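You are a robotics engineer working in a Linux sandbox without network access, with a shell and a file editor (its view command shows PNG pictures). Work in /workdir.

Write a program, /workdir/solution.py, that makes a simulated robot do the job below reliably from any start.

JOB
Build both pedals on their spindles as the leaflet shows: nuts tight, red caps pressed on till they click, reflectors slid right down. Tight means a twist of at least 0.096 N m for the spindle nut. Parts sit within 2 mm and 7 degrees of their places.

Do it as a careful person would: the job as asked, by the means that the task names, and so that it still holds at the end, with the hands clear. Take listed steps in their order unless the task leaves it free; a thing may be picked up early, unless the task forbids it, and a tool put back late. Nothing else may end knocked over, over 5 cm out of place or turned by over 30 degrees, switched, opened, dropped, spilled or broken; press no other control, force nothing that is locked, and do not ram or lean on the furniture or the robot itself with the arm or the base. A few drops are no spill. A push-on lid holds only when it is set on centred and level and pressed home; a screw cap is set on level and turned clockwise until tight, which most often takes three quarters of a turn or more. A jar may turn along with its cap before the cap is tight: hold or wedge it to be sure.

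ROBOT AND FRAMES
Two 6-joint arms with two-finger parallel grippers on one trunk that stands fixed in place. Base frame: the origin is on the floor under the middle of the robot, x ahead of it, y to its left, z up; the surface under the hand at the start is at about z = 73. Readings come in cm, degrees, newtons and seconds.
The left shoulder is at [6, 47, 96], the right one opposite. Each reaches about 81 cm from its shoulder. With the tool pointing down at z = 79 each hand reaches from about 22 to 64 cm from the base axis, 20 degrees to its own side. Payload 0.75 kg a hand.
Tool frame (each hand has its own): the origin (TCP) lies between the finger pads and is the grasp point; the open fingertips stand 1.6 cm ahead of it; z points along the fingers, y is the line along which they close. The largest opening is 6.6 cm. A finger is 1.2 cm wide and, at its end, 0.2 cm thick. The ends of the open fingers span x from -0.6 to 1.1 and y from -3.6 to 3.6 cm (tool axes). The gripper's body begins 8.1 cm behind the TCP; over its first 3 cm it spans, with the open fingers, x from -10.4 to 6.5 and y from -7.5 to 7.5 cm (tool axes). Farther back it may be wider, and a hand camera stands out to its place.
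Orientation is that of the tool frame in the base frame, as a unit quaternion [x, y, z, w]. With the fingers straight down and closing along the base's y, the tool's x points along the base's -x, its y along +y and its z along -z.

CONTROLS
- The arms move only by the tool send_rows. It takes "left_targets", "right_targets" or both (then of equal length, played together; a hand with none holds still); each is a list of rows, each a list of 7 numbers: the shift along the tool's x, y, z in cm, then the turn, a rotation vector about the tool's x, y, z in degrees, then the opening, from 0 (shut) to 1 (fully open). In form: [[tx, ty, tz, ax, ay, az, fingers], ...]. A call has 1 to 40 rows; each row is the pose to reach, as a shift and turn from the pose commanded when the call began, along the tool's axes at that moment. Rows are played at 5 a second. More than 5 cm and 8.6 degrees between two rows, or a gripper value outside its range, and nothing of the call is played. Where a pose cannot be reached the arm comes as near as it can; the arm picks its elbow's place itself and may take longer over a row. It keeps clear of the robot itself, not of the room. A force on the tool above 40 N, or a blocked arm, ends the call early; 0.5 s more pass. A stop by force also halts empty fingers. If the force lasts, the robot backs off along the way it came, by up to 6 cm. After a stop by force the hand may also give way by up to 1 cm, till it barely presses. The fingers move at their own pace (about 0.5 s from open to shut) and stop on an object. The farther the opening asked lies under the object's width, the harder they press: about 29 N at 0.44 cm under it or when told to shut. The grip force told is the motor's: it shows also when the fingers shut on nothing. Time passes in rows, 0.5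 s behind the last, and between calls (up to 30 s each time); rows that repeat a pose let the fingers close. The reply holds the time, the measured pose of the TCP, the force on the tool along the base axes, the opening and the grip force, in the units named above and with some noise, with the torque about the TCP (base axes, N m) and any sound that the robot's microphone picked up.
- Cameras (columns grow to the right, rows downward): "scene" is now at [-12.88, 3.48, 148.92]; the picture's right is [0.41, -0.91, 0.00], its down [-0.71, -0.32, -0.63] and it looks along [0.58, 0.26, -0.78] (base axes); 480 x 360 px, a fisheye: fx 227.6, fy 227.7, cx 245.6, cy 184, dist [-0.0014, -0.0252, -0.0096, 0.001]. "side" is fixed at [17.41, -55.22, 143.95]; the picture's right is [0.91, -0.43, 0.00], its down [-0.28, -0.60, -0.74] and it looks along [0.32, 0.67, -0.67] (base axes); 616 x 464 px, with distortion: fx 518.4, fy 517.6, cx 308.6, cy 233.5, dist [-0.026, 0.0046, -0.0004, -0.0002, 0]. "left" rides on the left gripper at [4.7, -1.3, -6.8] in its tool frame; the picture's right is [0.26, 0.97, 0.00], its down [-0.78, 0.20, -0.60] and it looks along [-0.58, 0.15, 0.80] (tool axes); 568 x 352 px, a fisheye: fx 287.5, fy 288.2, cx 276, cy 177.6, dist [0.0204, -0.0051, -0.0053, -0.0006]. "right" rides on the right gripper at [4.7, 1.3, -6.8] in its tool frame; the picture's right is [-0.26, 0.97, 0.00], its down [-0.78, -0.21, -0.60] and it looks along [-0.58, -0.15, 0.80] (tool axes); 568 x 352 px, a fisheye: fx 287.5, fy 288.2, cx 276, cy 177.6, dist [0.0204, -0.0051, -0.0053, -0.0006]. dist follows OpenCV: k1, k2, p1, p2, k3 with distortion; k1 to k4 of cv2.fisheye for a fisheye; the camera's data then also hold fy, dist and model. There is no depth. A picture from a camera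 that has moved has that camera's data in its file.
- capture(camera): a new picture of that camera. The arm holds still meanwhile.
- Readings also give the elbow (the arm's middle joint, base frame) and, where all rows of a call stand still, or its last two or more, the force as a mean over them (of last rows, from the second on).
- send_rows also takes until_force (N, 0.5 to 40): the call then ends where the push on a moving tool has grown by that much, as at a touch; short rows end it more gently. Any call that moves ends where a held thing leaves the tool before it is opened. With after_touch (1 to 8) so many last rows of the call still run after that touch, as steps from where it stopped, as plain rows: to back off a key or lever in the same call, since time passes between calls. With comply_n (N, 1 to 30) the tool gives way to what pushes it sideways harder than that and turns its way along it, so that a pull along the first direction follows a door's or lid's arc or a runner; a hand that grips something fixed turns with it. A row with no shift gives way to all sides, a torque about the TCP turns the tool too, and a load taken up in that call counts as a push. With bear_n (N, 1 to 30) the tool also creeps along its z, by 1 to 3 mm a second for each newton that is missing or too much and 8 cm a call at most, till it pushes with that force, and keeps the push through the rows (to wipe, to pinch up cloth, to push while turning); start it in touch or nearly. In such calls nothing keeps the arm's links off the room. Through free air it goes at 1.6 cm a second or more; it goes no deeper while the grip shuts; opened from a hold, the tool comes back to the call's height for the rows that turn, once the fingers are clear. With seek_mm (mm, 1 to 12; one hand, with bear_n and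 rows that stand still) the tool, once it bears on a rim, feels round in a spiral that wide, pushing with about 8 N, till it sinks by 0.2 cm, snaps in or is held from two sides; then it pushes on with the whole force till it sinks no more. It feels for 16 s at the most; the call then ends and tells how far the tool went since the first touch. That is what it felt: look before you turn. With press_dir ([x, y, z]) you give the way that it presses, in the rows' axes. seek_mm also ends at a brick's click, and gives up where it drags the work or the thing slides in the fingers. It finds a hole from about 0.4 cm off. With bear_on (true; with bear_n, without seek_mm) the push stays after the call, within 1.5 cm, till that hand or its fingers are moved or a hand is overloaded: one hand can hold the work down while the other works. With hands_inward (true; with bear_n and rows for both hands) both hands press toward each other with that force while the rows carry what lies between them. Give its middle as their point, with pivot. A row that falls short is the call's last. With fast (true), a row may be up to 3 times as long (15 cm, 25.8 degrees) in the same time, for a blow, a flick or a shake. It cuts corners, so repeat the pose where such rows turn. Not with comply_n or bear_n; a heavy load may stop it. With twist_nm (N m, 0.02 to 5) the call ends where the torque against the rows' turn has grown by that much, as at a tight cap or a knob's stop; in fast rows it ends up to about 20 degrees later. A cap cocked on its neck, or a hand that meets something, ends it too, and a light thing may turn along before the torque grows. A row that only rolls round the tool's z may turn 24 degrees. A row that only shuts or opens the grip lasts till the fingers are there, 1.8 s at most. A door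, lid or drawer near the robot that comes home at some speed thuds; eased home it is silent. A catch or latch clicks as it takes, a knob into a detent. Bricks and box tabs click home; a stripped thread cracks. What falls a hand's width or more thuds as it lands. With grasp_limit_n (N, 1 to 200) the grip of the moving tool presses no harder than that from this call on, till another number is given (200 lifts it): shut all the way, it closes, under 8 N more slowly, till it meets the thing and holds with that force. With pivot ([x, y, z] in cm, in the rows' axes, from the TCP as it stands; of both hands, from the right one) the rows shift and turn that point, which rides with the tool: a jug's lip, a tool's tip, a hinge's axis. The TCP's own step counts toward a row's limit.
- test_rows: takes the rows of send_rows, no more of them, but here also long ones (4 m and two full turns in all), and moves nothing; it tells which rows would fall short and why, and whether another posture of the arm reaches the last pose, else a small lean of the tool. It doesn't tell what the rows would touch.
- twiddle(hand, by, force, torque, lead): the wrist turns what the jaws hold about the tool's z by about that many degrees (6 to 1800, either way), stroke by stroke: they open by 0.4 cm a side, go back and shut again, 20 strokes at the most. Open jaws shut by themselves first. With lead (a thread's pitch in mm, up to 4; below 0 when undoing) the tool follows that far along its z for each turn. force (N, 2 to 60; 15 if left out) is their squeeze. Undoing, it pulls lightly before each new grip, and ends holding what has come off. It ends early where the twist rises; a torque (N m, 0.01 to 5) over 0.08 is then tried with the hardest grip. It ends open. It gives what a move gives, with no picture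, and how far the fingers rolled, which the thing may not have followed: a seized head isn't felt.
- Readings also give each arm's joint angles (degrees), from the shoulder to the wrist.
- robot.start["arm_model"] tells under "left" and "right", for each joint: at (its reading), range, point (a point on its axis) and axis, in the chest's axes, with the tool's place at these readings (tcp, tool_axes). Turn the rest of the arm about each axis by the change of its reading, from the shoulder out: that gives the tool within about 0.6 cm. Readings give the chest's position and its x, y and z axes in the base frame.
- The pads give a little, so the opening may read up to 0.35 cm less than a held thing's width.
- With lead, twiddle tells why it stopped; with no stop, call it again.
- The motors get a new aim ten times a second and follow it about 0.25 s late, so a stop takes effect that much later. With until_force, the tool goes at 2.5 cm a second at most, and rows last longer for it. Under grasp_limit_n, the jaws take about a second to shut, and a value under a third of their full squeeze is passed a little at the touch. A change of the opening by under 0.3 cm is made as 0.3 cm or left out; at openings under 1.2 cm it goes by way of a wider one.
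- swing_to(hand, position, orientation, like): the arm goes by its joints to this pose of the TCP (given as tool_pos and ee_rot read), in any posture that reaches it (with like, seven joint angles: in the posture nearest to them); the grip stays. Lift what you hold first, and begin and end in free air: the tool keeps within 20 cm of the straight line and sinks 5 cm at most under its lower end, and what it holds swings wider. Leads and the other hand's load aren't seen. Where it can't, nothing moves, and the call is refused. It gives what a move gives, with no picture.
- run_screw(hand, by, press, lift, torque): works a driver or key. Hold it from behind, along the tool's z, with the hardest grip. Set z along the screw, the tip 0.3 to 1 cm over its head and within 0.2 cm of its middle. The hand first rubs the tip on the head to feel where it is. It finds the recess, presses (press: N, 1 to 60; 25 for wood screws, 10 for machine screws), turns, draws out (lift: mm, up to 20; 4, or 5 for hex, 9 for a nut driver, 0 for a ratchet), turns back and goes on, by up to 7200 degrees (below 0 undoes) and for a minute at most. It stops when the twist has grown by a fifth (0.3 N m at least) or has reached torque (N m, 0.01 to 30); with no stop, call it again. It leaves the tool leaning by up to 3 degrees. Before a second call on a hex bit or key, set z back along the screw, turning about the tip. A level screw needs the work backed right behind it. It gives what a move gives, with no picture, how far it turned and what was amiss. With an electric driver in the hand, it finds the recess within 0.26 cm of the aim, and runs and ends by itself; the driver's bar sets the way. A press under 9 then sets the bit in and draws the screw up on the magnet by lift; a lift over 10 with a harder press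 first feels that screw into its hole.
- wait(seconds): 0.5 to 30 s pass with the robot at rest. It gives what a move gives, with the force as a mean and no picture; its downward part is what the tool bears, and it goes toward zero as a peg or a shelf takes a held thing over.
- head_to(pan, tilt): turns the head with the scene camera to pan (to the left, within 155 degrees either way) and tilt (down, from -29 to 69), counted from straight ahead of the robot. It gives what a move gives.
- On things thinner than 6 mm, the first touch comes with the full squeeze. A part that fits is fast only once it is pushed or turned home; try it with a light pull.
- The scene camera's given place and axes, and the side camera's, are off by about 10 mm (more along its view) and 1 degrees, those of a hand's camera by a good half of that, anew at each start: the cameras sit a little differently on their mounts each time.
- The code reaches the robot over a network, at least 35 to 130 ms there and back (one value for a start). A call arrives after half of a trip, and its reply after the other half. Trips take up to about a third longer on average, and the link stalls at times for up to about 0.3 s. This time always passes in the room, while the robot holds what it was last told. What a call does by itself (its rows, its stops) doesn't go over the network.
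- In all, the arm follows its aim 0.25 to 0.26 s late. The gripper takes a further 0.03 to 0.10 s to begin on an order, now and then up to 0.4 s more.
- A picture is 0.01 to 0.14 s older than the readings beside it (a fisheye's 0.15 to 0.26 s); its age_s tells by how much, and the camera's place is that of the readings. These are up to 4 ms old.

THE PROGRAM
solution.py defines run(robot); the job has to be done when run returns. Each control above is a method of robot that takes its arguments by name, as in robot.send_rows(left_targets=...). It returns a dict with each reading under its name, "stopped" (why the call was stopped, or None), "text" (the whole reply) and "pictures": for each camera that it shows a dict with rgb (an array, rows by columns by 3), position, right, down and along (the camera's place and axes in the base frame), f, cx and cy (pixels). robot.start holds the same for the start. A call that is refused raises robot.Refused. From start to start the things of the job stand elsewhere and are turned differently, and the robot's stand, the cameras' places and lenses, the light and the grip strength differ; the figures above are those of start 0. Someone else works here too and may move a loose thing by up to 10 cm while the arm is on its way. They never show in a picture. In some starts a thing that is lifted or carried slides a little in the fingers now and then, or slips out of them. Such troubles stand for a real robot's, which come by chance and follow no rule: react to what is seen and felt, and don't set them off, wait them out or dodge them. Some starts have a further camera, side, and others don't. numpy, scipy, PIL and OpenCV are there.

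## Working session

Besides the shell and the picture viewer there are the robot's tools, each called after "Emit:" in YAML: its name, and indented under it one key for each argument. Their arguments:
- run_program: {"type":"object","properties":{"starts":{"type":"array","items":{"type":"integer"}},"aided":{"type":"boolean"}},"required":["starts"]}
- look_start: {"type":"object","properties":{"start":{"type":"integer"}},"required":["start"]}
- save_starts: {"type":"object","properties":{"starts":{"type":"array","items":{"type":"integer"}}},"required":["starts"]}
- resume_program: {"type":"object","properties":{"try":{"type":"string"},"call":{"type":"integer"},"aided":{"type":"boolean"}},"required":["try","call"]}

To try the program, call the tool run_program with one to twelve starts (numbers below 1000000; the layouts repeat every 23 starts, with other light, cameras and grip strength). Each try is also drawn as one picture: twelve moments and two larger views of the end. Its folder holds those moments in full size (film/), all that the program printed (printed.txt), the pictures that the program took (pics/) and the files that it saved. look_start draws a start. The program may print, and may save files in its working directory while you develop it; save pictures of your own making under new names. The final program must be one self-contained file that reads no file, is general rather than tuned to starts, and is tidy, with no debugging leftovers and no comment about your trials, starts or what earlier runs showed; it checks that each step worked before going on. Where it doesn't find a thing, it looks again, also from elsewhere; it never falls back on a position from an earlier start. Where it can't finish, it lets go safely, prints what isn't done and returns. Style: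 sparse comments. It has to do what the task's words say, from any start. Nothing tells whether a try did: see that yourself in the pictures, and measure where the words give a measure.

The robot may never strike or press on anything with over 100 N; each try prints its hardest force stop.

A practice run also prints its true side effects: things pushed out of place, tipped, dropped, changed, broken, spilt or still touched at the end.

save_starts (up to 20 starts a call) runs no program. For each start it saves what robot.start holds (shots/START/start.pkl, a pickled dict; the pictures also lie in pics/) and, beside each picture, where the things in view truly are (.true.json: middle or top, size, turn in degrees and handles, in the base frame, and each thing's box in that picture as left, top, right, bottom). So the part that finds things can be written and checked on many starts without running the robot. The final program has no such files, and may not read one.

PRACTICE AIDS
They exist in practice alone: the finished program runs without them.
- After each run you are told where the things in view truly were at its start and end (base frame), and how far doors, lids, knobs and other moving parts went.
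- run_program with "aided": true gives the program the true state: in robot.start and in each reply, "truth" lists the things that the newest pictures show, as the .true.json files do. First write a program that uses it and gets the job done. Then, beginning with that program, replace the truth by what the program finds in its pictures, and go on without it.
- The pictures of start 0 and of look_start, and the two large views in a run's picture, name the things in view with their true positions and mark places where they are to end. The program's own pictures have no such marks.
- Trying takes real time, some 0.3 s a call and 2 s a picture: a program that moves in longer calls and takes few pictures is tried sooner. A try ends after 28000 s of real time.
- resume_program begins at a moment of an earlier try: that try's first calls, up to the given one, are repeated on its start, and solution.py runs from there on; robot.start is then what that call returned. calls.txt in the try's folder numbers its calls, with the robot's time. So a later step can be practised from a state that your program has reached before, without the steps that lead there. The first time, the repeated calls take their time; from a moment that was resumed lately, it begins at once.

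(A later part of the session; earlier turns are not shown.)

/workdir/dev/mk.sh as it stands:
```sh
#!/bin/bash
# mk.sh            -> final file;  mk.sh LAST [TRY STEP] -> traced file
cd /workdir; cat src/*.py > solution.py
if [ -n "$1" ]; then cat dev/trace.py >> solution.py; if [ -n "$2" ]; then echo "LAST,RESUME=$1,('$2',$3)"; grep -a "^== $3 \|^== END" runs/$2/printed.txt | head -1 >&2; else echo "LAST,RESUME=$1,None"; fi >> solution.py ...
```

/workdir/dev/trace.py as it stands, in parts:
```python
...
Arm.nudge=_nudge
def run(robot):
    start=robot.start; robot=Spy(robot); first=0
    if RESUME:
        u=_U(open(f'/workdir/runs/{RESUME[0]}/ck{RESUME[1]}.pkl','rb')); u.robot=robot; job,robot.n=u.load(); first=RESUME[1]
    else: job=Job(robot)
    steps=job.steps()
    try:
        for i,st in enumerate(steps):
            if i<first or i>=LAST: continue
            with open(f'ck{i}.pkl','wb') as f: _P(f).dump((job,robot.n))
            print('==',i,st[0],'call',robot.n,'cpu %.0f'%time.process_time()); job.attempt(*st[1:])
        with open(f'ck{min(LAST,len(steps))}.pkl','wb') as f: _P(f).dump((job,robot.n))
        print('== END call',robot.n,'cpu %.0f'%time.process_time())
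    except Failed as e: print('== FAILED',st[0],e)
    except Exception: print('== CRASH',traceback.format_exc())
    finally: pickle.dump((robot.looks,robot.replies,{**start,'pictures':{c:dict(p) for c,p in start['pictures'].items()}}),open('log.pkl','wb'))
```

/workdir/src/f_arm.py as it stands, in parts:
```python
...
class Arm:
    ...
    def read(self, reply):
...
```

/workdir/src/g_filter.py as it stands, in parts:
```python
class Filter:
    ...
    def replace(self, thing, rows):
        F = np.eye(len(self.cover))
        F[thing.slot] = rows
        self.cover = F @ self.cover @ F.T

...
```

```bash
cd /workdir; cat src/i_bench.py src/j_plan.py
```

```text
AT_REST = (0.3, 0.3, 0.02, 0.1, 0.1, 6)
ASKEW = (0.3, 0.3, 0.2, 6, 6, 6)


class Bench(Filter):
    """What stands where, kept up to date from the pictures."""

    def __init__(self, robot):
        super().__init__()
        self.robot, self.arms = robot, [Arm(robot, name) for name in ("left", "right")]
        for arm in self.arms:
            self.add(arm, ARM_SPREAD)
            self.add(arm.camera, np.zeros(6))
        self.things, self.lost = [], []
        self.board = self.holder = self.surroundings = None

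    def new(self, kind, parent, state, spread):
        thing = self.add(Thing(kind, state, parent), spread)
        self.things.append(thing)
        return thing

    def scene(self, arm=None):
        """All that may hide something from this arm's camera, or be in its way."""
        return self.things + [self.surroundings] + [Thing("hand", a.pose) for a in self.arms if a is not arm]

    def ground(self, points):
        """The height of the table, the board or the holder's plate under these points."""
        z = np.full(len(points), TABLE)
        for thing, shape in ((self.board, BOARD), (self.holder, PLATE)):
            if thing in self.things:
                over = np.all(np.abs(apply(inv(thing.pose), points) - shape.centre)[:, :2] < shape.half[:2], 1)
                z[over] = thing.at[2] + shape.centre[2] + shape.half[2]
        return z

    def levels(self, place, radius):
        """The heights that the ground has around a place, the lowest first."""
        return np.unique(self.ground(place + radius * np.array([rz(a)[0] for a in range(0, 360, 30)])))

    def put(self, thing, M, spread):
        """Takes a loose thing to lie at M."""
        if thing.kind in TWO_ENDED and M[2, 2] < 0:
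            M = M @ thing.model.end_for_end
        self.place(thing, self.board, inv(self.board.pose) @ M, spread)
        if thing in self.lost:
            self.lost.remove(thing)
            self.things.append(thing)

    def lose(self, thing):
        if thing in self.things:
            self.things.remove(thing)
            self.lost.append(thing)

    def snap(self, arm):
        arm.rest()
        view = View(self.robot.capture(camera=arm.name)["pictures"][arm.name], arm.camera)
        arm.q = arm.ik(view.told @ inv(arm.lens), arm.q)
        return view

    def calibrate(self, arm):
        """Finds the camera's true place on the tool."""
        shots = []
        for width in (OPENING, 3.2):
            arm.jaws(width)
            shots.append((self.snap(arm), arm.width))
        arm.camera.state, cover, support = fit_mount(shots, arm.lens)
        self.cover[arm.camera.slot, arm.camera.slot] = cover + np.diag([1e-3] * 3 + [0] * 3)
        return support > 0.7

    def look(self, arm):
        """Takes a picture and fits all that it shows; view.support tells how well each thing agrees."""
        view = self.snap(arm)
        self.fade(arm)
        view.hidden = finger_mask(view, arm.camera.state, arm.width)
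        scene = self.scene(arm)
        firm = [t for t in self.things if t.parent is not arm and self.own_doubt(t) < 0.12 or t is self.board]
        view.support = self.lock_on(view, firm, scene) if not arm.locked else self.try_fit(view, firm, scene, 0)
        arm.locked = bool(view.support)
        if not arm.locked:
            return view
        for thing in self.things:
            if thing not in firm:
                view.support.update(self.try_fit(view, [thing], scene, 0))
            if view.support.get(thing, 1) < GOOD and thing.kind != "board":
                view.support.update(self.try_fit(view, [thing], scene, 0.6, self.play(thing)))
        uv = grid(np.arange(5, view.size[0], 16), np.arange(5, view.size[1], 16))
        uv = uv[view.shows(uv) & (seen_through(view, uv, scene)[1] == STUFF["wood"])]
        if len(uv) > 30:
            arm.tint = np.median(view.tone[uv[:, 1], uv[:, 0]], 0) - TONES[STUFF["wood"]]
        view.tint, view.on_board = arm.tint, inv(self.board.pose) @ view.pose
        if not any(thing.kind == "body" for thing in self.lost):
            for thing in self.loose():
                if view.support.get(thing, 1) < GOOD and self.vanished(view, thing):
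                    self.lose(thing)
                    self.recover([view])
        return view

    def loose(self, kind=None):
        return [t for t in self.things if t.parent in (self.board, None) and t.kind in SEAT and kind in (None, t.kind)]

    def vanished(self, view, thing):
        """Whether the thing's place looks just like what lies around it."""
        others = [other for other in self.scene(view.camera.parent) if other is not thing]
        window = Window(view, thing.kind, thing.middle, others)
        shown = cast([thing], view.pose[:3, 3], window.rays)[0] < np.minimum(window.depth + 0.3, 200)
        if shown.sum() < 30 or norm((window.middle - view.c) / view.f) > 0.85:
            return False
        tones, plain = view.tone[window.uv[:, 1], window.uv[:, 0]], 0
        for stuff in np.intersect1d(window.stuff[shown], window.stuff[~shown]):
            around = np.median(tones[~shown & (window.stuff == stuff)], 0)
            plain += np.sum(norm(tones[shown & (window.stuff == stuff)] - around) < 0.15)
        return plain > shown.sum() * (0.88 if thing.kind in ("nut", "bearing") else 0.5)

    def own_doubt(self, thing):
        return np.sqrt(np.trace(self.cover[thing.slot, thing.slot][:3, :3]))

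    def play(self, thing):
        """How a thing may have moved unnoticed: spreads, and the frame that they hold in."""
        if thing.parent in self.arms:
            return (0.25, 0.02, 0.25, 0.5, 6, 0.5), thing.parent.pose
        if thing.parent in (None, self.board):
            return (0.5, 0.5, 0.01, 0.1, 0.1, 4), None
        return (0.05, 0.05, 0.4, 1, 1, 8), None

    def try_fit(self, view, things, scene, least, play=None, start=None):
        """A fit that is taken back unless it reaches this support."""
        states, cover = [node.state for node in self.nodes], self.cover.copy()
        if play:
            self.loosen(things[0], *play)
        matches = self.fit(view, things, scene, start)
        agreeing = sum(m.support() * len(m.points) for m in matches)
        if least and agreeing < max(least * sum(len(m.points) for m in matches), 12):
            self.move(states, np.zeros(len(cover)))
            self.cover, view.pose = cover, view.camera.pose
            return {}
        return {m.thing: m.support() for m in matches}

    def lock_on(self, view, things, scene):
        """The first fit for an arm, from several guesses at its errors."""
        random = np.random.default_rng(0)
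        for attempt in range(12):
            start = random.multivariate_normal(np.zeros(len(self.cover)), self.cover, check_valid="ignore")
            support = self.try_fit(view, things, scene, 0.65, start=start * min(attempt, 1))
            if support:
                return support
        return {}

    def strays(self, view, kind):
        """Places where the view shows this kind's colour and no known thing explains it."""
        model = MODELS[kind]
        labels, count = ndimage.label(ndimage.binary_closing(coloured(view, kind), iterations=2) & ~view.hidden)
        scene, places = self.scene(view.camera.parent), []
        for label in np.flatnonzero(np.bincount(labels.ravel()) >= 14)[1:]:
            uv = np.argwhere(labels == label)[:, ::-1]
            every = len(uv) // 300 + 1
            uv = uv[::every]
            _, stuff, which = seen_through(view, uv, scene)
            uv = uv[(stuff != STUFF["none"]) & np.array([t.kind != kind for t in scene] + [True])[which]]
            if len(uv) < 0.5 * len(stuff) and kind != "body" or len(uv) * every < 14:
                continue
            height = min(model.middle[2], 3.2) if kind != "holder" else 1.4
            place = view.at_height(uv.mean(0), TABLE + 1.2 + height)
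            place = view.at_height(uv.mean(0), self.ground(place[None])[0] + height)
            area = len(uv) * every * (norm(place - view.pose[:3, 3]) / view.f[0]) ** 2
            size = np.sort(model.high - model.low)
            x, y, _ = apply(inv(self.board.pose), place)
            if 0.2 * size[0] * size[1] < area < 3 * size[1] * size[2] and -33 < x < 15 and abs(y) < 42:
                places.append((area, place))
        return [place for _, place in sorted(places, key=lambda p: -p[0])]

    def identify(self, kind, place, views):
        """The pose in which a part near this place agrees best with the views: score, pose, spread."""
        others, model = self.things + [self.surroundings], MODELS[kind]
        views = sorted((v for v in views if v.shows(v.project(place), 8)), key=lambda v: norm(v.pose[:3, 3] - place))
        windows = [w for w in (Window(view, kind, place, others) for view in views[:7]) if w.mask.sum() > 5]
        windows = [w for w in windows if w.mask.mean() > 0.65 * np.median([w.mask.mean() for w in windows])][:4]
        views, levels, tries = [window.view for window in windows], self.levels(place, model.radius + 0.3), []
        for level in levels if windows else ():
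            for R in resting_turns(kind, level < levels[-1]):
                thing, shift = Thing(kind, pose(place - R @ model.middle, R)), np.zeros(3)
                thing.state[2, 3] = level - np.min(model.points @ R[2])
                for _ in range(3):
                    thing.state = pose(shift) @ thing.state
                    score, shift = overlap(windows, thing)
                upright = R[2, 2] > 0.99
                tries.append((score + 0.06 * upright, thing, ASKEW if level < levels[-1] and not upright else AT_REST))
        best = 0, None, None
        for _, thing, spread in sorted(tries, key=lambda t: -t[0])[:6]:
            bonus = 0.04 * (thing.axis[2] > 0.99)
            support = refine(thing, views, others, np.multiply(spread, 2))
            score = 0.6 * overlap(windows, thing)[0] + 0.4 * support + bonus
            if score > best[0]:
                best = score, thing, spread
        score, thing, spread = best
        if thing and kind == "cap":
            top, foot = hollow(thing, views, 1), hollow(thing, views, 0)
            if (0.2 if top is None else top) > (0.2 if foot is None else foot):
                thing.state = thing.state @ thing.model.end_for_end
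        return score, thing and thing.state, spread

    def recover(self, views):
        """Looks for the lost things in these views."""
        views = [view for view in views if view.support]
        for view in views:
            view.pose = self.board.pose @ view.on_board
        for kind in dict.fromkeys(thing.kind for thing in self.lost):
            tried = []
            for view in views:
                for place in self.strays(view, kind):
                    lost = [thing for thing in self.lost if thing.kind == kind]
                    if lost and all(norm(place - other) > 1.2 for other in tried):
                        tried.append(place)
                        score, M, spread = self.identify(kind, place, views)
                        if score > 0.55:
                            self.put(min(lost, key=lambda thing: norm(thing.at - place)), M, spread)


# How high over a part's foot the fingertips pinch it, how wide it is there, and how hard it is squeezed.
GRIP = {"body": (6.0, 2.5, 200), "bearing": (0.0, 1.9, 200), "nut": (0.25, 1.76, 200), "cap": (1.0, 2.6, 15),
        "reflector": (4.2, 0.55, 200)}
DRAW = 14
CORNERS = np.array([[-0.17, 0, 1.6], [0.83, 0, 1.6]])


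@functools.lru_cache(None)
def hand_points(width):
    """Points on the gripper (tool axes) and the room that each one needs."""
    rows = []
    for back in np.r_[0, 0.4, 0.9, np.arange(1.5, 8.4, 0.75)]:
        xs = np.linspace(-0.17 - 0.36 * back, 0.83 + 0.2 * back, int(3 + 0.7 * back))
        ys = width / 2 + np.array([0.1 * back, min(0.22 + 0.44 * back, 3.1)])
        rows += [(x, s * y, 1.6 - back, min(0.15 * back, 0.6)) for x in xs for y in ys for s in (1, -1)]
    rows += itertools.product((-3, -1.5, 0, 1.5, 3), np.arange(-7, 7.1, 1.4), (-8.5, -11), [1.2])
    rows += [(x, y, z, 1.1) for x, z in ((-4.5, -8.7), (-6, -8.7), (-7.5, -8.7), (-9, -9.2), (-10, -9.8), (-9, -12.5),
                                         (4.7, -7.2), (6, -7.4), (6, -9.5)) for y in (-2.2, -0.7, 0.7, 2.2)]
    rows += [(0, 0, z, 4.5) for z in (-14, -17, -20)]
    return np.array(rows)


def clearance(points, room, things):
    least = min(np.min(points[:, 2] - TABLE - room), 3)
    for thing in things:
        M, model = thing.pose, thing.model
        local = (points - M[:3, 3]) @ M[:3, :3]
        close = np.maximum(model.low - local, local - model.high).max(1) < room + least
        if close.any():
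            least = min(least, np.min(model.distance(local[close]) - room[close]))
    return least


def hand_room(M, width, things, held=None):
    """How far the hand at M, with what it holds, stays clear of these things."""
    points = hand_points(round(width, 1))
    if held:
        points = np.vstack([points, np.pad(apply(held.state, held.model.points), ((0, 0), (0, 1)))])
    return clearance(apply(M, points[:, :3]), points[:, 3], things)


def effort(arm, M, rise=0):
    """How awkward a pose is, or the one that lies so much higher; inf out of reach."""
    worst = 0
    for height in {0, rise}:
        q = arm.joints(up(M, height))
        if q is None:
            return np.inf
        worst = max(worst, (max(75 - q[2], 0) / 28) ** 2 + (max(38 - q[4], 0) / 16) ** 2
                    + (max(abs(q[5]) - 160, 0) / 12) ** 2 + (q[3] / 110) ** 2)
    return worst + (max(angle(M[:3, :3] @ arm.lens[:3, 2], -EZ) - 45, 0) / 25) ** 2


def best_clear(options, things, widths, rises, limit=np.inf):
    """Of (cost, tool pose, ...) options, the cheapest at which the hand has room, also on its way down."""
    best = None
    for cost, M, *rest in sorted(options, key=lambda option: option[0])[:80]:
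        for rise, width in itertools.product(rises, widths):
            if cost < limit:
                room = hand_room(up(M, rise), width, things)
                cost += 2 * max(0.25 - room, 0) if room > 0 else np.inf
        if cost < limit:
            limit, best = cost, (cost, M, *rest)
    return best


def pinch(height, azimuth, tilt, flip):
    """The tool's pose in a part's frame, with the fingers' lowest corner on its axis at this height."""
    R = aim(azimuth, tilt, flip)
    corner = R @ (FINGERTIP - 0.5 * np.clip(R[2, 0] / 0.4, -1, 1) * EX)
    return pose((-corner[0], -corner[1], height - np.min(CORNERS @ R[2])), R)


def breadth(kind, grip):
    """A part's width between the jaws, given its pose in the tool."""
    return 2 * MODELS[kind].high[1] if kind == "reflector" and abs(grip[1, 1]) > 0.7 else GRIP[kind][1]


def radial(arm, point):
    return heading(point - arm.shoulder)


def station(arm, x, y, z, turn, tilt):
    """A pose on the arm's own side, with the camera looking down."""
    point = np.array([x, arm.side * y, z])
    return pose(point, aim(radial(arm, point) - arm.side * turn, tilt, True))


def raised(arm, M, height):
    """A pose like M at this height or above, drawn in toward the shoulder as far as reach asks."""
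    M = up(M, max(height - M[2, 3], 0))
    inward = pose(rz(radial(arm, M[:3, 3])) @ (-0.7, 0, 0))
    for _ in range(25):
        if arm.joints(M, 0) is not None:
            return M
        M = inward @ M


class Planner(Bench):
    """Chooses ways, viewpoints, grips and places."""

    def others(self, part=None):
        return [thing for thing in self.things if thing is not part] + [self.surroundings]

    def route(self, arm, goal):
        """Three legs of readings: up, across and down, no higher than is needed."""
        things = [thing for thing in self.scene(arm) if thing is not arm.held]
        width = arm.width if arm.held else max(arm.width, arm.opening)

        def room(path):
            return min(hand_room(arm.tool(q), width, things, arm.held) for q in path)

        if arm.joints(goal, 0) is None:
            raise Failed("a place is out of reach")
        tight, best = min(room([arm.q, arm.joints(goal, 0)]) - 0.15, 0.4), (-0.8, None)
        for height in (0, 80, 83, 86, 89, 92, 96, 101):
            A, B = raised(arm, arm.pose, height), raised(arm, goal, height)
            if A is None or B is None:
                continue
            rising, sinking = arm.line(arm.pose, A), arm.line(B, goal)
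            if rising and sinking:
                across = [rising[-1]] + arm.between(rising[-1], arm.joints(B, 0), 2)
                margin = min(room(across) - 1.3, room(rising + sinking) - tight)
                if margin > best[0]:
                    best = margin, [rising, across[-1:], sinking]
                if margin >= 0:
                    break
        if not best[1]:
            raise Failed("there is no free way for the hand")
        return best[1]

    def vantages(self, arm, place, distance, count):
        """Tool poses that show a place from different sides."""
        options, chosen, things = [], [], self.others(arm.held)
        for turn, tilt, flip in itertools.product(range(-100, 101, 25), (0, 15, 35, 50), (True, False)):
            R = aim(radial(arm, place) + turn, tilt, flip)
            M = pose(place - distance * R[:, 2], R)
            eye = apply(M, arm.lens[:3, 3])
            options.append((effort(arm, M) + ((angle(eye - place, EZ) - 30) / 18) ** 2, M, eye))
        for cost, M, eye in sorted(options, key=lambda option: option[0]):
            if cost < 7 and all(angle(eye - place, other - place) > 35 for _, other in chosen):
                in_sight = cast(things, eye, unit(place - eye)[None])[0][0] > norm(place - eye) - 4.5
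                if len(chosen) < count and in_sight and hand_room(M, arm.opening, things) > 1:
                    chosen.append((M, eye))
        return [M for M, _ in chosen]

    def grasps(self, part):
        """Ways to hold a part: the pose that it is taken to have, and (cost, tool pose) options that hold it alike."""
        height, flat = GRIP[part.kind][0], part.kind == "reflector"
        liked = 30 if part.kind == "body" else 0
        for tilt, flip, end in itertools.product(sorted(range(0, 71, 5), key=lambda t: abs(t - liked)), (True, False),
                                                 (np.eye(4), part.model.end_for_end)):
            frame, options = part.pose @ end, []
            for azimuth in range(0, 360, 90 if flat else 10):
                lengthwise = abs(wrap(azimuth, 180)) > 20
                M = frame @ pinch(height + 0.22 * (part.kind == "body" and lengthwise), azimuth, tilt, flip)
                if abs(M[2, 1]) < 0.1 + 0.2 * flat and M[2, 2] < -0.3:
                    corners = apply(M, CORNERS)
                    lift = max(np.max(self.ground(corners) + 0.16 - corners[:, 2]), 0)
                    cost = ((tilt - liked) / 25) ** 2 + {"body": lengthwise, "reflector": 4 - 4 * lengthwise}.get(part.kind, 0)
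                    if lift < 0.9:
                        options.append((cost + 2 * lift, up(M, lift)))
            for group in [[option] for option in options] if flat else [options]:
                yield frame if part.kind in TWO_ENDED else part.pose, group

    def placing(self, arm, part, grip, goals, rise, limit=np.inf):
        """Of (cost, goal) options, the best for a part held in this grip: cost, tool pose, goal."""
        poses = [(cost, goal.pose @ inv(grip), goal) for cost, goal in goals]
        options = [(cost + effort(arm, M, rise), M, goal) for cost, M, goal in poses if M[2, 2] < -0.3 and cost < limit]
        return best_clear(options, self.others(part), [breadth(part.kind, grip) + 1], (0, 2), limit)

    def transfer(self, part, goals, rise, limit=np.inf):
        """The best arm and grip for taking a part to one of goals(grip): arm, tool pose, part's pose, opening."""
        best = None
        for arm in sorted(self.arms, key=lambda arm: norm(part.at - arm.shoulder)):
            for frame, options in self.grasps(part):
                options = [(cost + effort(arm, M, 2.5), M) for cost, M in options if cost < limit]
                for gap in (1.8, 0.9) if options else ():
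                    width = breadth(part.kind, inv(options[0][1]) @ frame)
                    taking = best_clear(options, self.others(), (width + gap, width + 0.5), (0, 1.5, 3.5), limit - (1.8 - gap))
                    if taking:
                        cost, grip = taking[0] + 1.8 - gap, inv(taking[1]) @ frame
                        leaving = self.placing(arm, part, grip, goals(grip), rise, limit - cost)
                        if leaving:
                            limit, best = cost + leaving[0], (arm, taking[1], frame, width + gap)
                        break
        return best

    def free_spots(self, part, side):
        """Level, empty places near the robot, the best for the arm of this side first."""
        things, spots = [thing for thing in self.others(part) if thing is not self.board], []
        reach, taken = norm(part.model.high[:2]), Thing("holder", self.workplace())
        for x, y in grid(np.arange(32, 51, 2.5), np.arange(-36, 37, 3)):
            levels = self.levels(np.array([x, y, 0]), reach + 1.2)
            point = np.array([x, y, levels[0] + 1.2])
            room = min(thing.model.distance(apply(inv(thing.pose), point[None]))[0] for thing in things + [taken])
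            if len(levels) == 1 and room > reach + 3:
                spots.append((norm(point[:2] - (40, 22 * side)) / 12 + 0.4 * max(reach + 6 - room, 0), point - 1.2 * EZ))
        return sorted(spots, key=lambda spot: spot[0])

    def workplace(self):
        """Where the holder stands while the pedals are built: as near as the board allows."""
        M = self.board.pose @ pose((-DRAW, 0, 0))
        return pose((0, -M[1, 3], 0)) @ M

    def resting(self, part, spots, lying, grip):
        """(cost, goal) options for setting a part down; upright, or also on its side."""
        level = rz(90 - heading(grip[1]))
        tilts = [(0, 0)] + [(t, 1.5) for t in (20, -20) if part.kind in ("nut", "bearing")]
        goals = []
        for tilt, extra in tilts + [(t, 8) for t in (90, -90) if lying]:
            R = ry(tilt) @ level
            for (cost, point), azimuth in itertools.product(spots, range(0, 360, 20)):
                foot = point - rz(azimuth) @ R @ part.model.middle * [1, 1, 0] - EZ * np.min(part.model.points @ R[2])
                goals.append((cost + extra, Thing(part.kind, pose(foot, rz(azimuth) @ R))))
        return goals
```

```bash
cd /workdir; dev/mk.sh 99 043_start9 7; cut -c1-200 runs/043_start13/printed.txt | head -150
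```

```text
== 0 finding the board call 0 cpu 0
6 lose body
6 lose body
6 lose cap
6 lose cap
6 lose nut
6 lose nut
== 1 finding the parts call 6 cpu 0
14   calibrate (np.True_, array([-0.  , -0.21,  1.49, -0.01,  0.27,  0.37]))
16   look l b0.96 h0.83 
19   look l b0.88 h0.56 
23   look l b0.88 h0.86 
27   look l b0.86 h0.79 
31   look l b1.00 h0.78 
41   calibrate (np.True_, array([-0.33, -0.89,  0.88,  0.16, -0.12,  0.33]))
43   look r b0.92 h0.84 
47   look r b0.87 h0.69 
51   look r b0.82 h0.83 
55   look r b0.92 h0.78 
59   look r b1.00 h0.81 
59   recover ['bod[10.21 13.13  0.02] t[-0. -0.] y58 [err[ 0.  -0.1  0. ] T0 z0.0 Y-122]', 'bod[  9.82 -19.62   0.05] t[-0. -0.] y127 [err[ 0. -0.  0.] T0 z0.0 Y-52]', 'cap[-9.52 21.91  0.01] t[-0. -0
== 2 drawing the holder near call 59 cpu 8
59 take_holder hol[0. 0. 0.] t[ 0. -0.] y-0
62   look l b0.85 h0.79 0.79 hol[0. 0. 0.] t[-0. -0.] y-0
65   look l b0.83 h0.70 0.70 hol[0. 0. 0.] t[ 0. -0.] y-0
71   look r b0.95 h0.83 0.83 hol[0. 0. 0.] t[ 0. -0.] y-0
74   look r b1.00 h0.70 0.70 hol[0. 0. 0.] t[ 0. -0.] y-0
84   look l b1.00 h0.89 0.89 hol[0. 0. 0.] t[ 0. -0.] y0
87   look r b0.94 h1.00 1.00 hol[0. 0. 0.] t[ 0. -0.] y0
98   look l b0.90 h0.60 0.60 hol[0. 0. 0.] t[ 0. -0.] y0
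105   look r b0.87 h0.64 0.64 hol[0. 0. 0.] t[ 0. -0.] y0
105   leave_holder (array([-14.02,  -4.25,  -0.  ,  -0.  ,  -0.  ,  -1.41]), [([44.5, 0.3, 79.6], -91.0)])
== 3 the left body call 105 cpu 10
105 pick ('bod[22.92 17.64  0.02] t[-0. -0.] y60', 'left', 'tilt 40 az -182 flip 1 open 4.3')
112   look l b0.99 h- 0.98 bod[22.94 17.62  0.02] t[-0. -0.] y60 [err[0.  0.1 0. ] T0 z0.0 Y-122]
115   look l b1.00 h- 0.93 bod[22.95 17.62  0.02] t[-0. -0.] y60 [err[0.  0.1 0. ] T0 z0.0 Y-122]
118   look l b1.00 h- 0.71 bod[22.95 17.62  0.02] t[-0. -0.] y59 [err[0.1 0.1 0. ] T0 z0.0 Y-123]
127   attach 2.4
130   look l b0.99 h- 0.38 bod[22.66 17.29  2.26] t[1. 0.] y60 [err[-0.1  0.1 -0.1] T3 z2.1 Y-141] in[-4.12  0.    6.4 ]
136   look l b0.67 h0.53 0.31 bod[-0.    6.3  11.53] t[-0. -1.] y-40 [err[-0.1  0.2 -0.1] T3 z11.4 Y119] in[-4.12  0.    6.4 ]
140   look l b0.75 h0.46 0.30 bod[-0.04  6.39 11.14] t[ 0. -1.] y-40 [err[-0.2  0.1 -0.2] T3 z11.0 Y120] in[-4.12  0.    6.4 ]
146   look l b0.74 h0.56 0.29 bod[ 0.01  6.31 11.04] t[-0. -1.] y-40 [err[-0.1  0.2 -0.2] T3 z10.9 Y119] in[-4.12  0.    6.4 ]
188   sink 0.09 off[0 0] at[-0.06 -0.05] F[-3.9  1.2  2.8]
192   look l b1.00 h0.49 0.27 bod[0.  6.2 2.6] t[ 0. -0.] y-40 [err[-0.1 -0.  -0. ] T0 z2.6 Y119]
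192 approach bod[0.  6.2 2.6] t[ 0. -0.] y-40
197   look l b0.92 h0.84 0.32 bod[0.  6.2 2.6] t[ 0. -0.] y-40 [err[-0.1 -0.  -0. ] T0 z2.6 Y119]
200   look l b0.83 h0.71 0.47 bod[0.01 6.21 2.65] t[-0. -0.] y-38 [err[-0.1  0.   0.1] T0 z2.6 Y119]
207   look l b0.97 h0.82 0.97 bod[0.02 6.18 2.61] t[-0. -0.] y-110 [err[ 0. -0.  0.] T0 z2.6 Y69]
207 approach bod[0.02 6.18 2.61] t[-0. -0.] y-110
210   look l b1.00 h0.77 0.84 bod[0.02 6.17 2.6 ] t[ 0. -0.] y-110 [err[ 0. -0. -0.] T0 z2.6 Y69]
213   look l b1.00 h0.84 0.97 bod[0.01 6.17 2.61] t[ 0. -0.] y-110 [err[ 0. -0.  0.] T0 z2.6 Y69]
221   look l b0.98 h0.87 0.98 bod[-0.    6.17  2.59] t[ 0. -0.] y-90 [err[ 0. -0. -0.] T0 z2.6 Y88] LOW:nut0.41
== 4 the right body call 221 cpu 14
221 pick ('bod[ 23.29 -15.08   0.02] t[-0.  0.] y129', 'right', 'tilt 40 az -173 flip 1 open 4.3')
227   look r b0.80 h- 0.85 bod[ 23.31 -15.09   0.02] t[-0.  0.] y129 [err[0.1 0.2 0. ] T0 z0.0 Y-52]
230   look r b0.88 h- 0.87 bod[ 23.32 -15.09   0.02] t[-0.  0.] y129 [err[0.1 0.2 0. ] T0 z0.0 Y-52]
233   look r b0.87 h- 0.81 bod[ 23.32 -15.1    0.02] t[-0.  0.] y129 [err[0.1 0.2 0. ] T0 z0.0 Y-52]
238   attach 2.4
241   look r b0.94 h- 0.51 bod[ 22.97 -14.9    1.89] t[ 0. -1.] y132 [err[0.1 0.3 0.1] T1 z1.8 Y-42] in[-4.04  0.    6.39]
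242    # send_rows ['stopped in row 6 (right hand): the held thing left the tool; the commanded pose is now the measured one']
Trouble: stopped in row 6 (right hand): the held thing left the tool; the commanded pose is now the measured one
245 lose body
249   look r b0.84 h0.68 - bod[ 22.64 -14.93   7.73] t[ 1. -0.] y132 [err[0.2 0.2 7.7] T0 z0.0 Y-46] LOW:bearing0.16
252   look r b0.65 h0.66 - bod[ 22.64 -14.93   7.73] t[ 1. -0.] y132 [err[0.2 0.2 7.7] T0 z0.0 Y-46]
252   recover ['cap[ 2.96 25.85  0.  ] t[-0. -0.] y1 [err[-0.1  0.1  0. ] T0 z0.0 Y-30]', 'cap[ -6.42 -18.02  -1.22] t[-0.  0.] y1 [err[ 0.2 -0.  -0. ] T0 z-1.2 Y125]', 'nut[ -0.59 -15.69   0.01] t[-0
252 pick ('bod[ 22.7  -14.95   0.05] t[-0. -0.] y136', 'right', 'tilt 40 az -176 flip 1 open 4.3')
256   look r b0.95 h- 0.95 bod[ 22.72 -14.97   0.06] t[-0. -0.] y135 [err[0.2 0.1 0.1] T0 z0.0 Y-46]
259   look r b0.95 h- 0.92 bod[ 22.71 -14.98   0.06] t[-0. -0.] y135 [err[0.2 0.1 0.1] T0 z0.0 Y-46]
262   look r b0.92 h- 0.85 bod[ 22.72 -14.99   0.06] t[-0. -0.] y135 [err[0.2 0.1 0.1] T0 z0.0 Y-46]
267   attach 2.4
270   look r b0.99 h- 0.84 bod[ 22.49 -15.1    2.09] t[-2.  0.] y138 [err[ 0.1  0.1 -0. ] T2 z1.9 Y-44] in[-3.99  0.06  6.39]
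275   look r b0.94 h0.87 0.70 bod[-0.61 -6.2  11.61] t[ 4. -1.] y119 [err[-0.2  0.1  0.1] T2 z11.4 Y-65] in[-4.23  0.12  6.29]
285   look r b0.93 h0.82 0.69 bod[-0.26 -6.15 11.21] t[-0.  0.] y119 [err[-0.2  0.1  0. ] T5 z10.9 Y-64] in[-4.17  0.12  6.37] LOW:reflector0.40
289   look r b0.93 h0.79 0.65 bod[-0.27 -6.28 10.9 ] t[-0. -0.] y119 [err[-0.1  0.  -0. ] T3 z10.7 Y-64] in[-4.12  0.11  6.42] LOW:reflector0.00
326   sink 2.63 off[0 0] at[0.03 0.06] F[-4.2 -7.3  3.7]
330   look r b0.92 h0.92 0.66 bod[-0.25 -6.29  5.54] t[-0.  0.] y119 [err[-0.1 -0.1 -0.1] T2 z5.4 Y-63] in[-4.05  0.12  6.53]
336   sink 2.61 off[0 0] at[0.01 0.07] F[-0.9  2.5  5.1]
348   sink 2.60 off[0 0] at[0.04 0.1 ] F[-3.6 -3.7  5.4]
353   look r b0.95 h0.93 0.72 bod[-0.21 -6.17  5.49] t[-0.  0.] y120 [err[-0.  0. -0.] T1 z5.4 Y-63] in[-4.01  0.11  6.57]
370   sink 0.10 off[0.08 0.  ] at[ 0.16 -0.  ] F[ 0.6 -0.7  2.7]
374   look r b0.92 h0.96 0.91 bod[ 0.   -6.18  2.6 ] t[-0.  0.] y120 [err[0.1 0.1 0. ] T0 z2.6 Y-62] LOW:bearing0.42
374 approach bod[ 0.   -6.18  2.6 ] t[-0.  0.] y120
377   look r b0.97 h0.93 0.94 bod[-0.   -6.16  2.6 ] t[-0.  0.] y120 [err[0.1 0.1 0. ] T0 z2.6 Y-62]
380   look r b1.00 h0.93 0.90 bod[-0.01 -6.15  2.61] t[-0.  0.] y119 [err[0.1 0.1 0. ] T0 z2.6 Y-62]
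388   look r b0.93 h0.96 0.92 bod[ 0.   -6.16  2.59] t[0. 0.] y85 [err[-0.  0. -0.] T0 z2.6 Y-96]
388 approach bod[ 0.   -6.16  2.59] t[0. 0.] y85
391   look r b0.88 h0.96 0.98 bod[ 0.01 -6.16  2.59] t[0. 0.] y85 [err[ 0.  0. -0.] T0 z2.6 Y-96]
394   look r b0.94 h0.92 0.87 bod[ 0.01 -6.16  2.59] t[0. 0.] y85 [err[ 0.  0. -0.] T0 z2.6 Y-96]
401   look r b0.90 h0.95 0.98 bod[ 0.01 -6.16  2.58] t[0. 0.] y90 [err[ 0.  0. -0.] T0 z2.6 Y-91]
== 5 the left bearing call 401 cpu 20
401 pick ('bea[ 9.6  20.64  0.8 ] t[-0. -0.] y91', 'left', 'tilt 10 az -190 flip 1 open 3.7')
407   look l b0.80 h0.42 0.90 bea[ 9.6  20.63  0.8 ] t[-0. -0.] y91 [err[-0.1  0.1 -0. ] T0 z0.8 Y-90]
410   look l b0.53 h0.42 0.63 bea[ 9.61 20.63  0.8 ] t[-0. -0.] y91 [err[-0.1  0.1 -0. ] T0 z0.8 Y-90] LOW:holder0.42
413   look l b0.47 h0.00 0.63 bea[ 9.61 20.64  0.79] t[-0. -0.] y91 [err[-0.1  0.1 -0. ] T0 z0.8 Y-90] LOW:holder0.00
415   attach 1.78
418   look l b0.60 h0.40 0.54 bea[ 9.64 20.33  3.54] t[0. 2.] y91 [err[-0.1  0.1 -0.1] T1 z3.6 Y-90] in[0.14 0.01 1.75] LOW:holder0.40
423   look l b0.67 h0.68 0.75 bea[ 0.13  6.25 11.68] t[ 0. -0.] y70 [err[-0.2 -0.1 -0.1] T1 z11.7 Y-112] in[0.14 0.01 1.76]
433   look l b0.69 h0.75 0.68 bea[-0.02  6.18 11.26] t[0. 0.] y70 [err[-0.1 -0.  -0. ] T1 z11.3 Y-111] in[0.14 0.01 1.76]
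438   look l b0.46 h0.76 0.72 bea[-0.05  6.17 11.23] t[1. 0.] y70 [err[-0.  -0.  -0.1] T1 z11.3 Y-111] in[0.13 0.01 1.77]
444   sink 0.07 off[0 0] at[0.11 0.04] F[-2.6  2.8  1.2]
448   look l b0.78 h0.74 0.71 bea[ 0.06  6.25 10.46] t[1. 0.] y70 [err[-0.   0.  -0.1] T7 z10.5 Y-112]
448 approach bea[ 0.06  6.25 10.46] t[1. 0.] y70
451   look l b0.86 h0.95 0.69 bea[ 0.11  6.25 10.63] t[1. 0.] y70 [err[0.  0.1 0. ] T7 z10.5 Y-112]
454   look l b0.80 h0.88 0.55 bea[ 0.11  6.25 10.64] t[1. 0.] y70 [err[0. 0. 0.] T7 z10.5 Y-112]
457     push [ 0.01 -0.09] z 11.33 [-4.9  3.5  2.3]
458     push [-0.06  0.03] z 11.29 [ 2.  -2.8 10.1]
459     push [-0.06  0.01] z 11.27 [-6.5  5.8 10.5]
460     push [-0.06  0.01] z 11.26 [-9.4  7.5 13.3]
461     push [-0.07  0.01] z 11.25 [ 6. -8. 24.]
462     push [-0.13  0.06] z 10.79 [ 3.9 -5.6 21. ]
463     push [-0.15  0.06] z 10.56 [ 2.1 -3.3 19.3]
464     push [-0.14  0.06] z 10.34 [ 5.  -6.4 20.4]
465     push [-0.16  0.04] z 10.16 [ 1.7 -2.7 21.3]
466     push [-0.14  0.05] z 10.14 [ 1.2 -4.  22.9]
467     push [-0.11  0.04] z 9.85 [ 0.7 -1.8 26. ]
468     push [-0.11  0.05] z 9.83 [ 2.7 -5.2 31.1]
471   look l b0.81 h0.94 0.92 bea[0.   6.21 9.15] t[0. 0.] y-0 [err[ 0.   0.  -0.1] T0 z9.2 Y-113]
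== 6 the right bearing call 471 cpu 22
471 pick ('bea[ 10.39 -12.36   0.81] t[0. 0.] y91', 'right', 'tilt 15 az -130 flip 1 open 3.7')
477   look r b0.87 h0.41 0.93 bea[ 10.4  -12.36   0.81] t[0. 0.] y91 [err[0.1 0.1 0. ] T0 z0.8 Y-90] LOW:holder0.41
480   look r b1.00 h0.37 1.00 bea[ 10.39 -12.36   0.81] t[0. 0.] y91 [err[0.1 0.1 0. ] T0 z0.8 Y-90] LOW:holder0.37
483   look r b- h0.37 1.00 bea[ 10.4  -12.36   0.8 ] t[-0.  0.] y91 [err[0.1 0.1 0. ] T0 z0.8 Y-90] LOW:holder0.37
485   attach 1.78
488   look r b0.96 h0.41 0.93 bea[ 10.5  -12.14   3.31] t[-0. -0.] y91 [err[ 0.1  0.1 -0.1] T0 z3.4 Y-90] in[ 0.13 -0.01  1.78] LOW:holder0.41
494   look r b0.93 h0.82 0.73 bea[-0.39 -6.27 11.87] t[1. 0.] y69 [err[ 0.  -0.1 -0.1] T1 z12.0 Y-111] in[ 0.12 -0.01  1.79]
498   look r b0.93 h0.81 0.76 bea[-0.24 -6.19 11.24] t[ 0. -1.] y69 [err[-0.   0.  -0.2] T0 z11.4 Y-112] in[ 0.12 -0.01  1.8 ]
504   look r b0.87 h0.82 0.78 bea[-0.06 -6.23 11.05] t[ 0. -0.] y70 [err[-0.1 -0.  -0.1] T0 z11.2 Y-111] in[ 0.12 -0.01  1.81]
514   sink 0.07 off[0 0] at[0.04 0.04] F[1.7 1.2 3.8]
518   look r b0.81 h0.85 0.86 bea[-0.06 -6.16 10.57] t[-1.  0.] y70 [err[ 0.  0. -0.] T3 z10.6 Y-112]
518 approach bea[-0.06 -6.16 10.57] t[-1.  0.] y70
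521   look r b0.90 h0.94 0.91 bea[-0.04 -6.15 10.67] t[-1.  0.] y70 [err[0.1 0.1 0.1] T3 z10.6 Y-112]
524   look r b0.91 h0.95 0.83 bea[-0.04 -6.15 10.67] t[-1.  0.] y70 [err[0.  0.1 0.1] T3 z10.6 Y-112]
527     push [ 0.02 -0.01] z 11.37 [-9.9 -9.5  2.2]
528     push [ 0.04 -0.03] z 11.34 [ 3.1  1.5 13. ]
529     push [ 0.06 -0.06] z 11.20 [ 3.5  2.6 15.1]
530     push [ 0.06 -0.06] z 11.20 [-1.6 -2.8 15.1]
531     push [ 0.06 -0.06] z 10.96 [ 8.9  8.6 19.1]
532     push [ 0.06 -0.06] z 10.95 [ 3.   1.4 18.8]
533     push [ 0.08 -0.04] z 10.86 [ 1.6  0.6 18.9]
534     push [ 0.09 -0.04] z 10.85 [-5.8 -8.8 18.2]
535     push [ 0.05 -0.09] z 10.43 [ 5.3  3.3 22.1]
536     push [ 0.07 -0.1 ] z 10.23 [ 2.9  0.1 25.5]
537     push [ 0.06 -0.08] z 10.02 [ 6.2  2.3 21.8]
538     push [ 0.07 -0.08] z 9.88 [ 8.1  6.9 28.1]
539     push [ 0.07 -0.08] z 9.89 [ 1.9 -1.4 26.5]
542   look r b0.94 h0.95 0.95 bea[-0.01 -6.19  9.19] t[0. 0.] y-0 [err[ 0.1  0.  -0. ] T1 z9.2 Y-112]
== END call 542 cpu 25== END call 435 cpu 18
```

```bash
cd /workdir; python - <<'E'
s=open('dev/trace.py').read()
s=s.replace("def run(robot):\n    start=robot.start;","import builtins\ndef print(*a):\n    with open('trace.txt','a') as f: builtins.print(*a,file=f)\n    if str(a[0]).startswith(('Trouble','== F','== C','== E')): builtins.print(*a)\ndef run(robot):\n    start=robot.start;")
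open('dev/trace.py','w').write(s)
m=open('dev/mk.sh').read()
m=m.replace('grep -a "^== $3 \\|^== END" runs/$2/printed.txt','cat runs/$2/trace.txt runs/$2/printed.txt 2>/dev/null | grep -a "^== $3 \\|^== END"')
open('dev/mk.sh','w').write(m)
E
dev/mk.sh 99 043_start9 7
```

```text
== END call 435 cpu 18
```

Emit:
resume_program:
  try: "043_start9"
  call: 435
  aided: true

```text
start 9: the program ran to its end; ended at 1652 s after 703 calls; force stops 1, the hardest at 40 N; side effects: none; picture: runs/044_start9/film.png
truly, at the start (base frame, cm): pedal body middle [66.8, 21.1, 77.7], turned 147.0 degrees; pedal bearing middle [55.5, 21.0, 75.3], turned -90.0 degrees; amber reflector middle [54.5, 29.0, 77.0], turned -90.0 degrees; amber reflector middle [54.5, 34.5, 77.0], turned -90.0 degrees; pedal body middle [64.3, -12.4, 77.7], turned -108.0 degrees; pedal bearing middle [55.5, -12.0, 75.3], turned -90.0 degrees; amber reflector middle [54.5, -20.0, 77.0], turned -90.0 degrees; amber reflector middle [54.5, -25.5, 77.0], turned -90.0 degrees; spindle nut middle [43.1, 20.3, 74.6], turned -76.0 degrees; dust cap middle [49.8, 29.4, 75.3], turned 134.0 degrees; spindle nut middle [39.5, -15.5, 73.4], turned 114.0 degrees; dust cap middle [43.7, -18.3, 75.3], turned -90.0 degrees; blue nipple driver middle [36.2, 54.0, 79.6], turned -90.0 degrees; pedal parts board middle [56.5, 4.5, 74.7], turned -90.0 degrees; pedal holder middle [58.5, 4.5, 79.6], turned -90.0 degrees; rim plug middle [25.3, 52.6, 75.2], turned -90.0 degrees
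truly, at the end (base frame, cm): pedal body middle [58.2, 10.6, 80.3], turned 91.0 degrees; pedal bearing middle [58.2, 10.6, 83.7], turned -95.0 degrees; amber reflector middle [58.2, 14.5, 80.3], turned -89.0 degrees; amber reflector middle [58.2, 6.6, 80.3], turned -89.0 degrees; pedal body middle [58.5, -1.8, 80.3], turned -88.0 degrees; pedal bearing middle [58.5, -1.8, 83.7], turned -79.0 degrees; amber reflector middle [58.6, -5.7, 80.3], turned -88.0 degrees; amber reflector middle [58.4, 2.1, 80.3], turned -88.0 degrees; spindle nut middle [58.2, 10.6, 84.4], turned 129.0 degrees; dust cap middle [58.2, 10.6, 84.3], turned -43.0 degrees; spindle nut middle [58.5, -1.8, 84.4], turned 160.0 degrees; dust cap middle [58.5, -1.8, 84.3], turned 80.0 degrees; pedal parts board middle [55.6, 4.1, 74.7], turned -90.0 degrees; pedal holder middle [58.4, 4.4, 79.6], turned -89.0 degrees; blue nipple driver middle [36.2, 54.0, 79.6], turned -90.0 degrees; rim plug middle [25.3, 52.6, 75.2], turned -90.0 degrees
Trouble: the grip on a nut is not right
Trouble: stopped in row 5 (right hand): the force on the tool passed its limit at 40 N (the readings are from after the stop); the commanded pose is now the measured one
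== END call 1138 cpu 25
```

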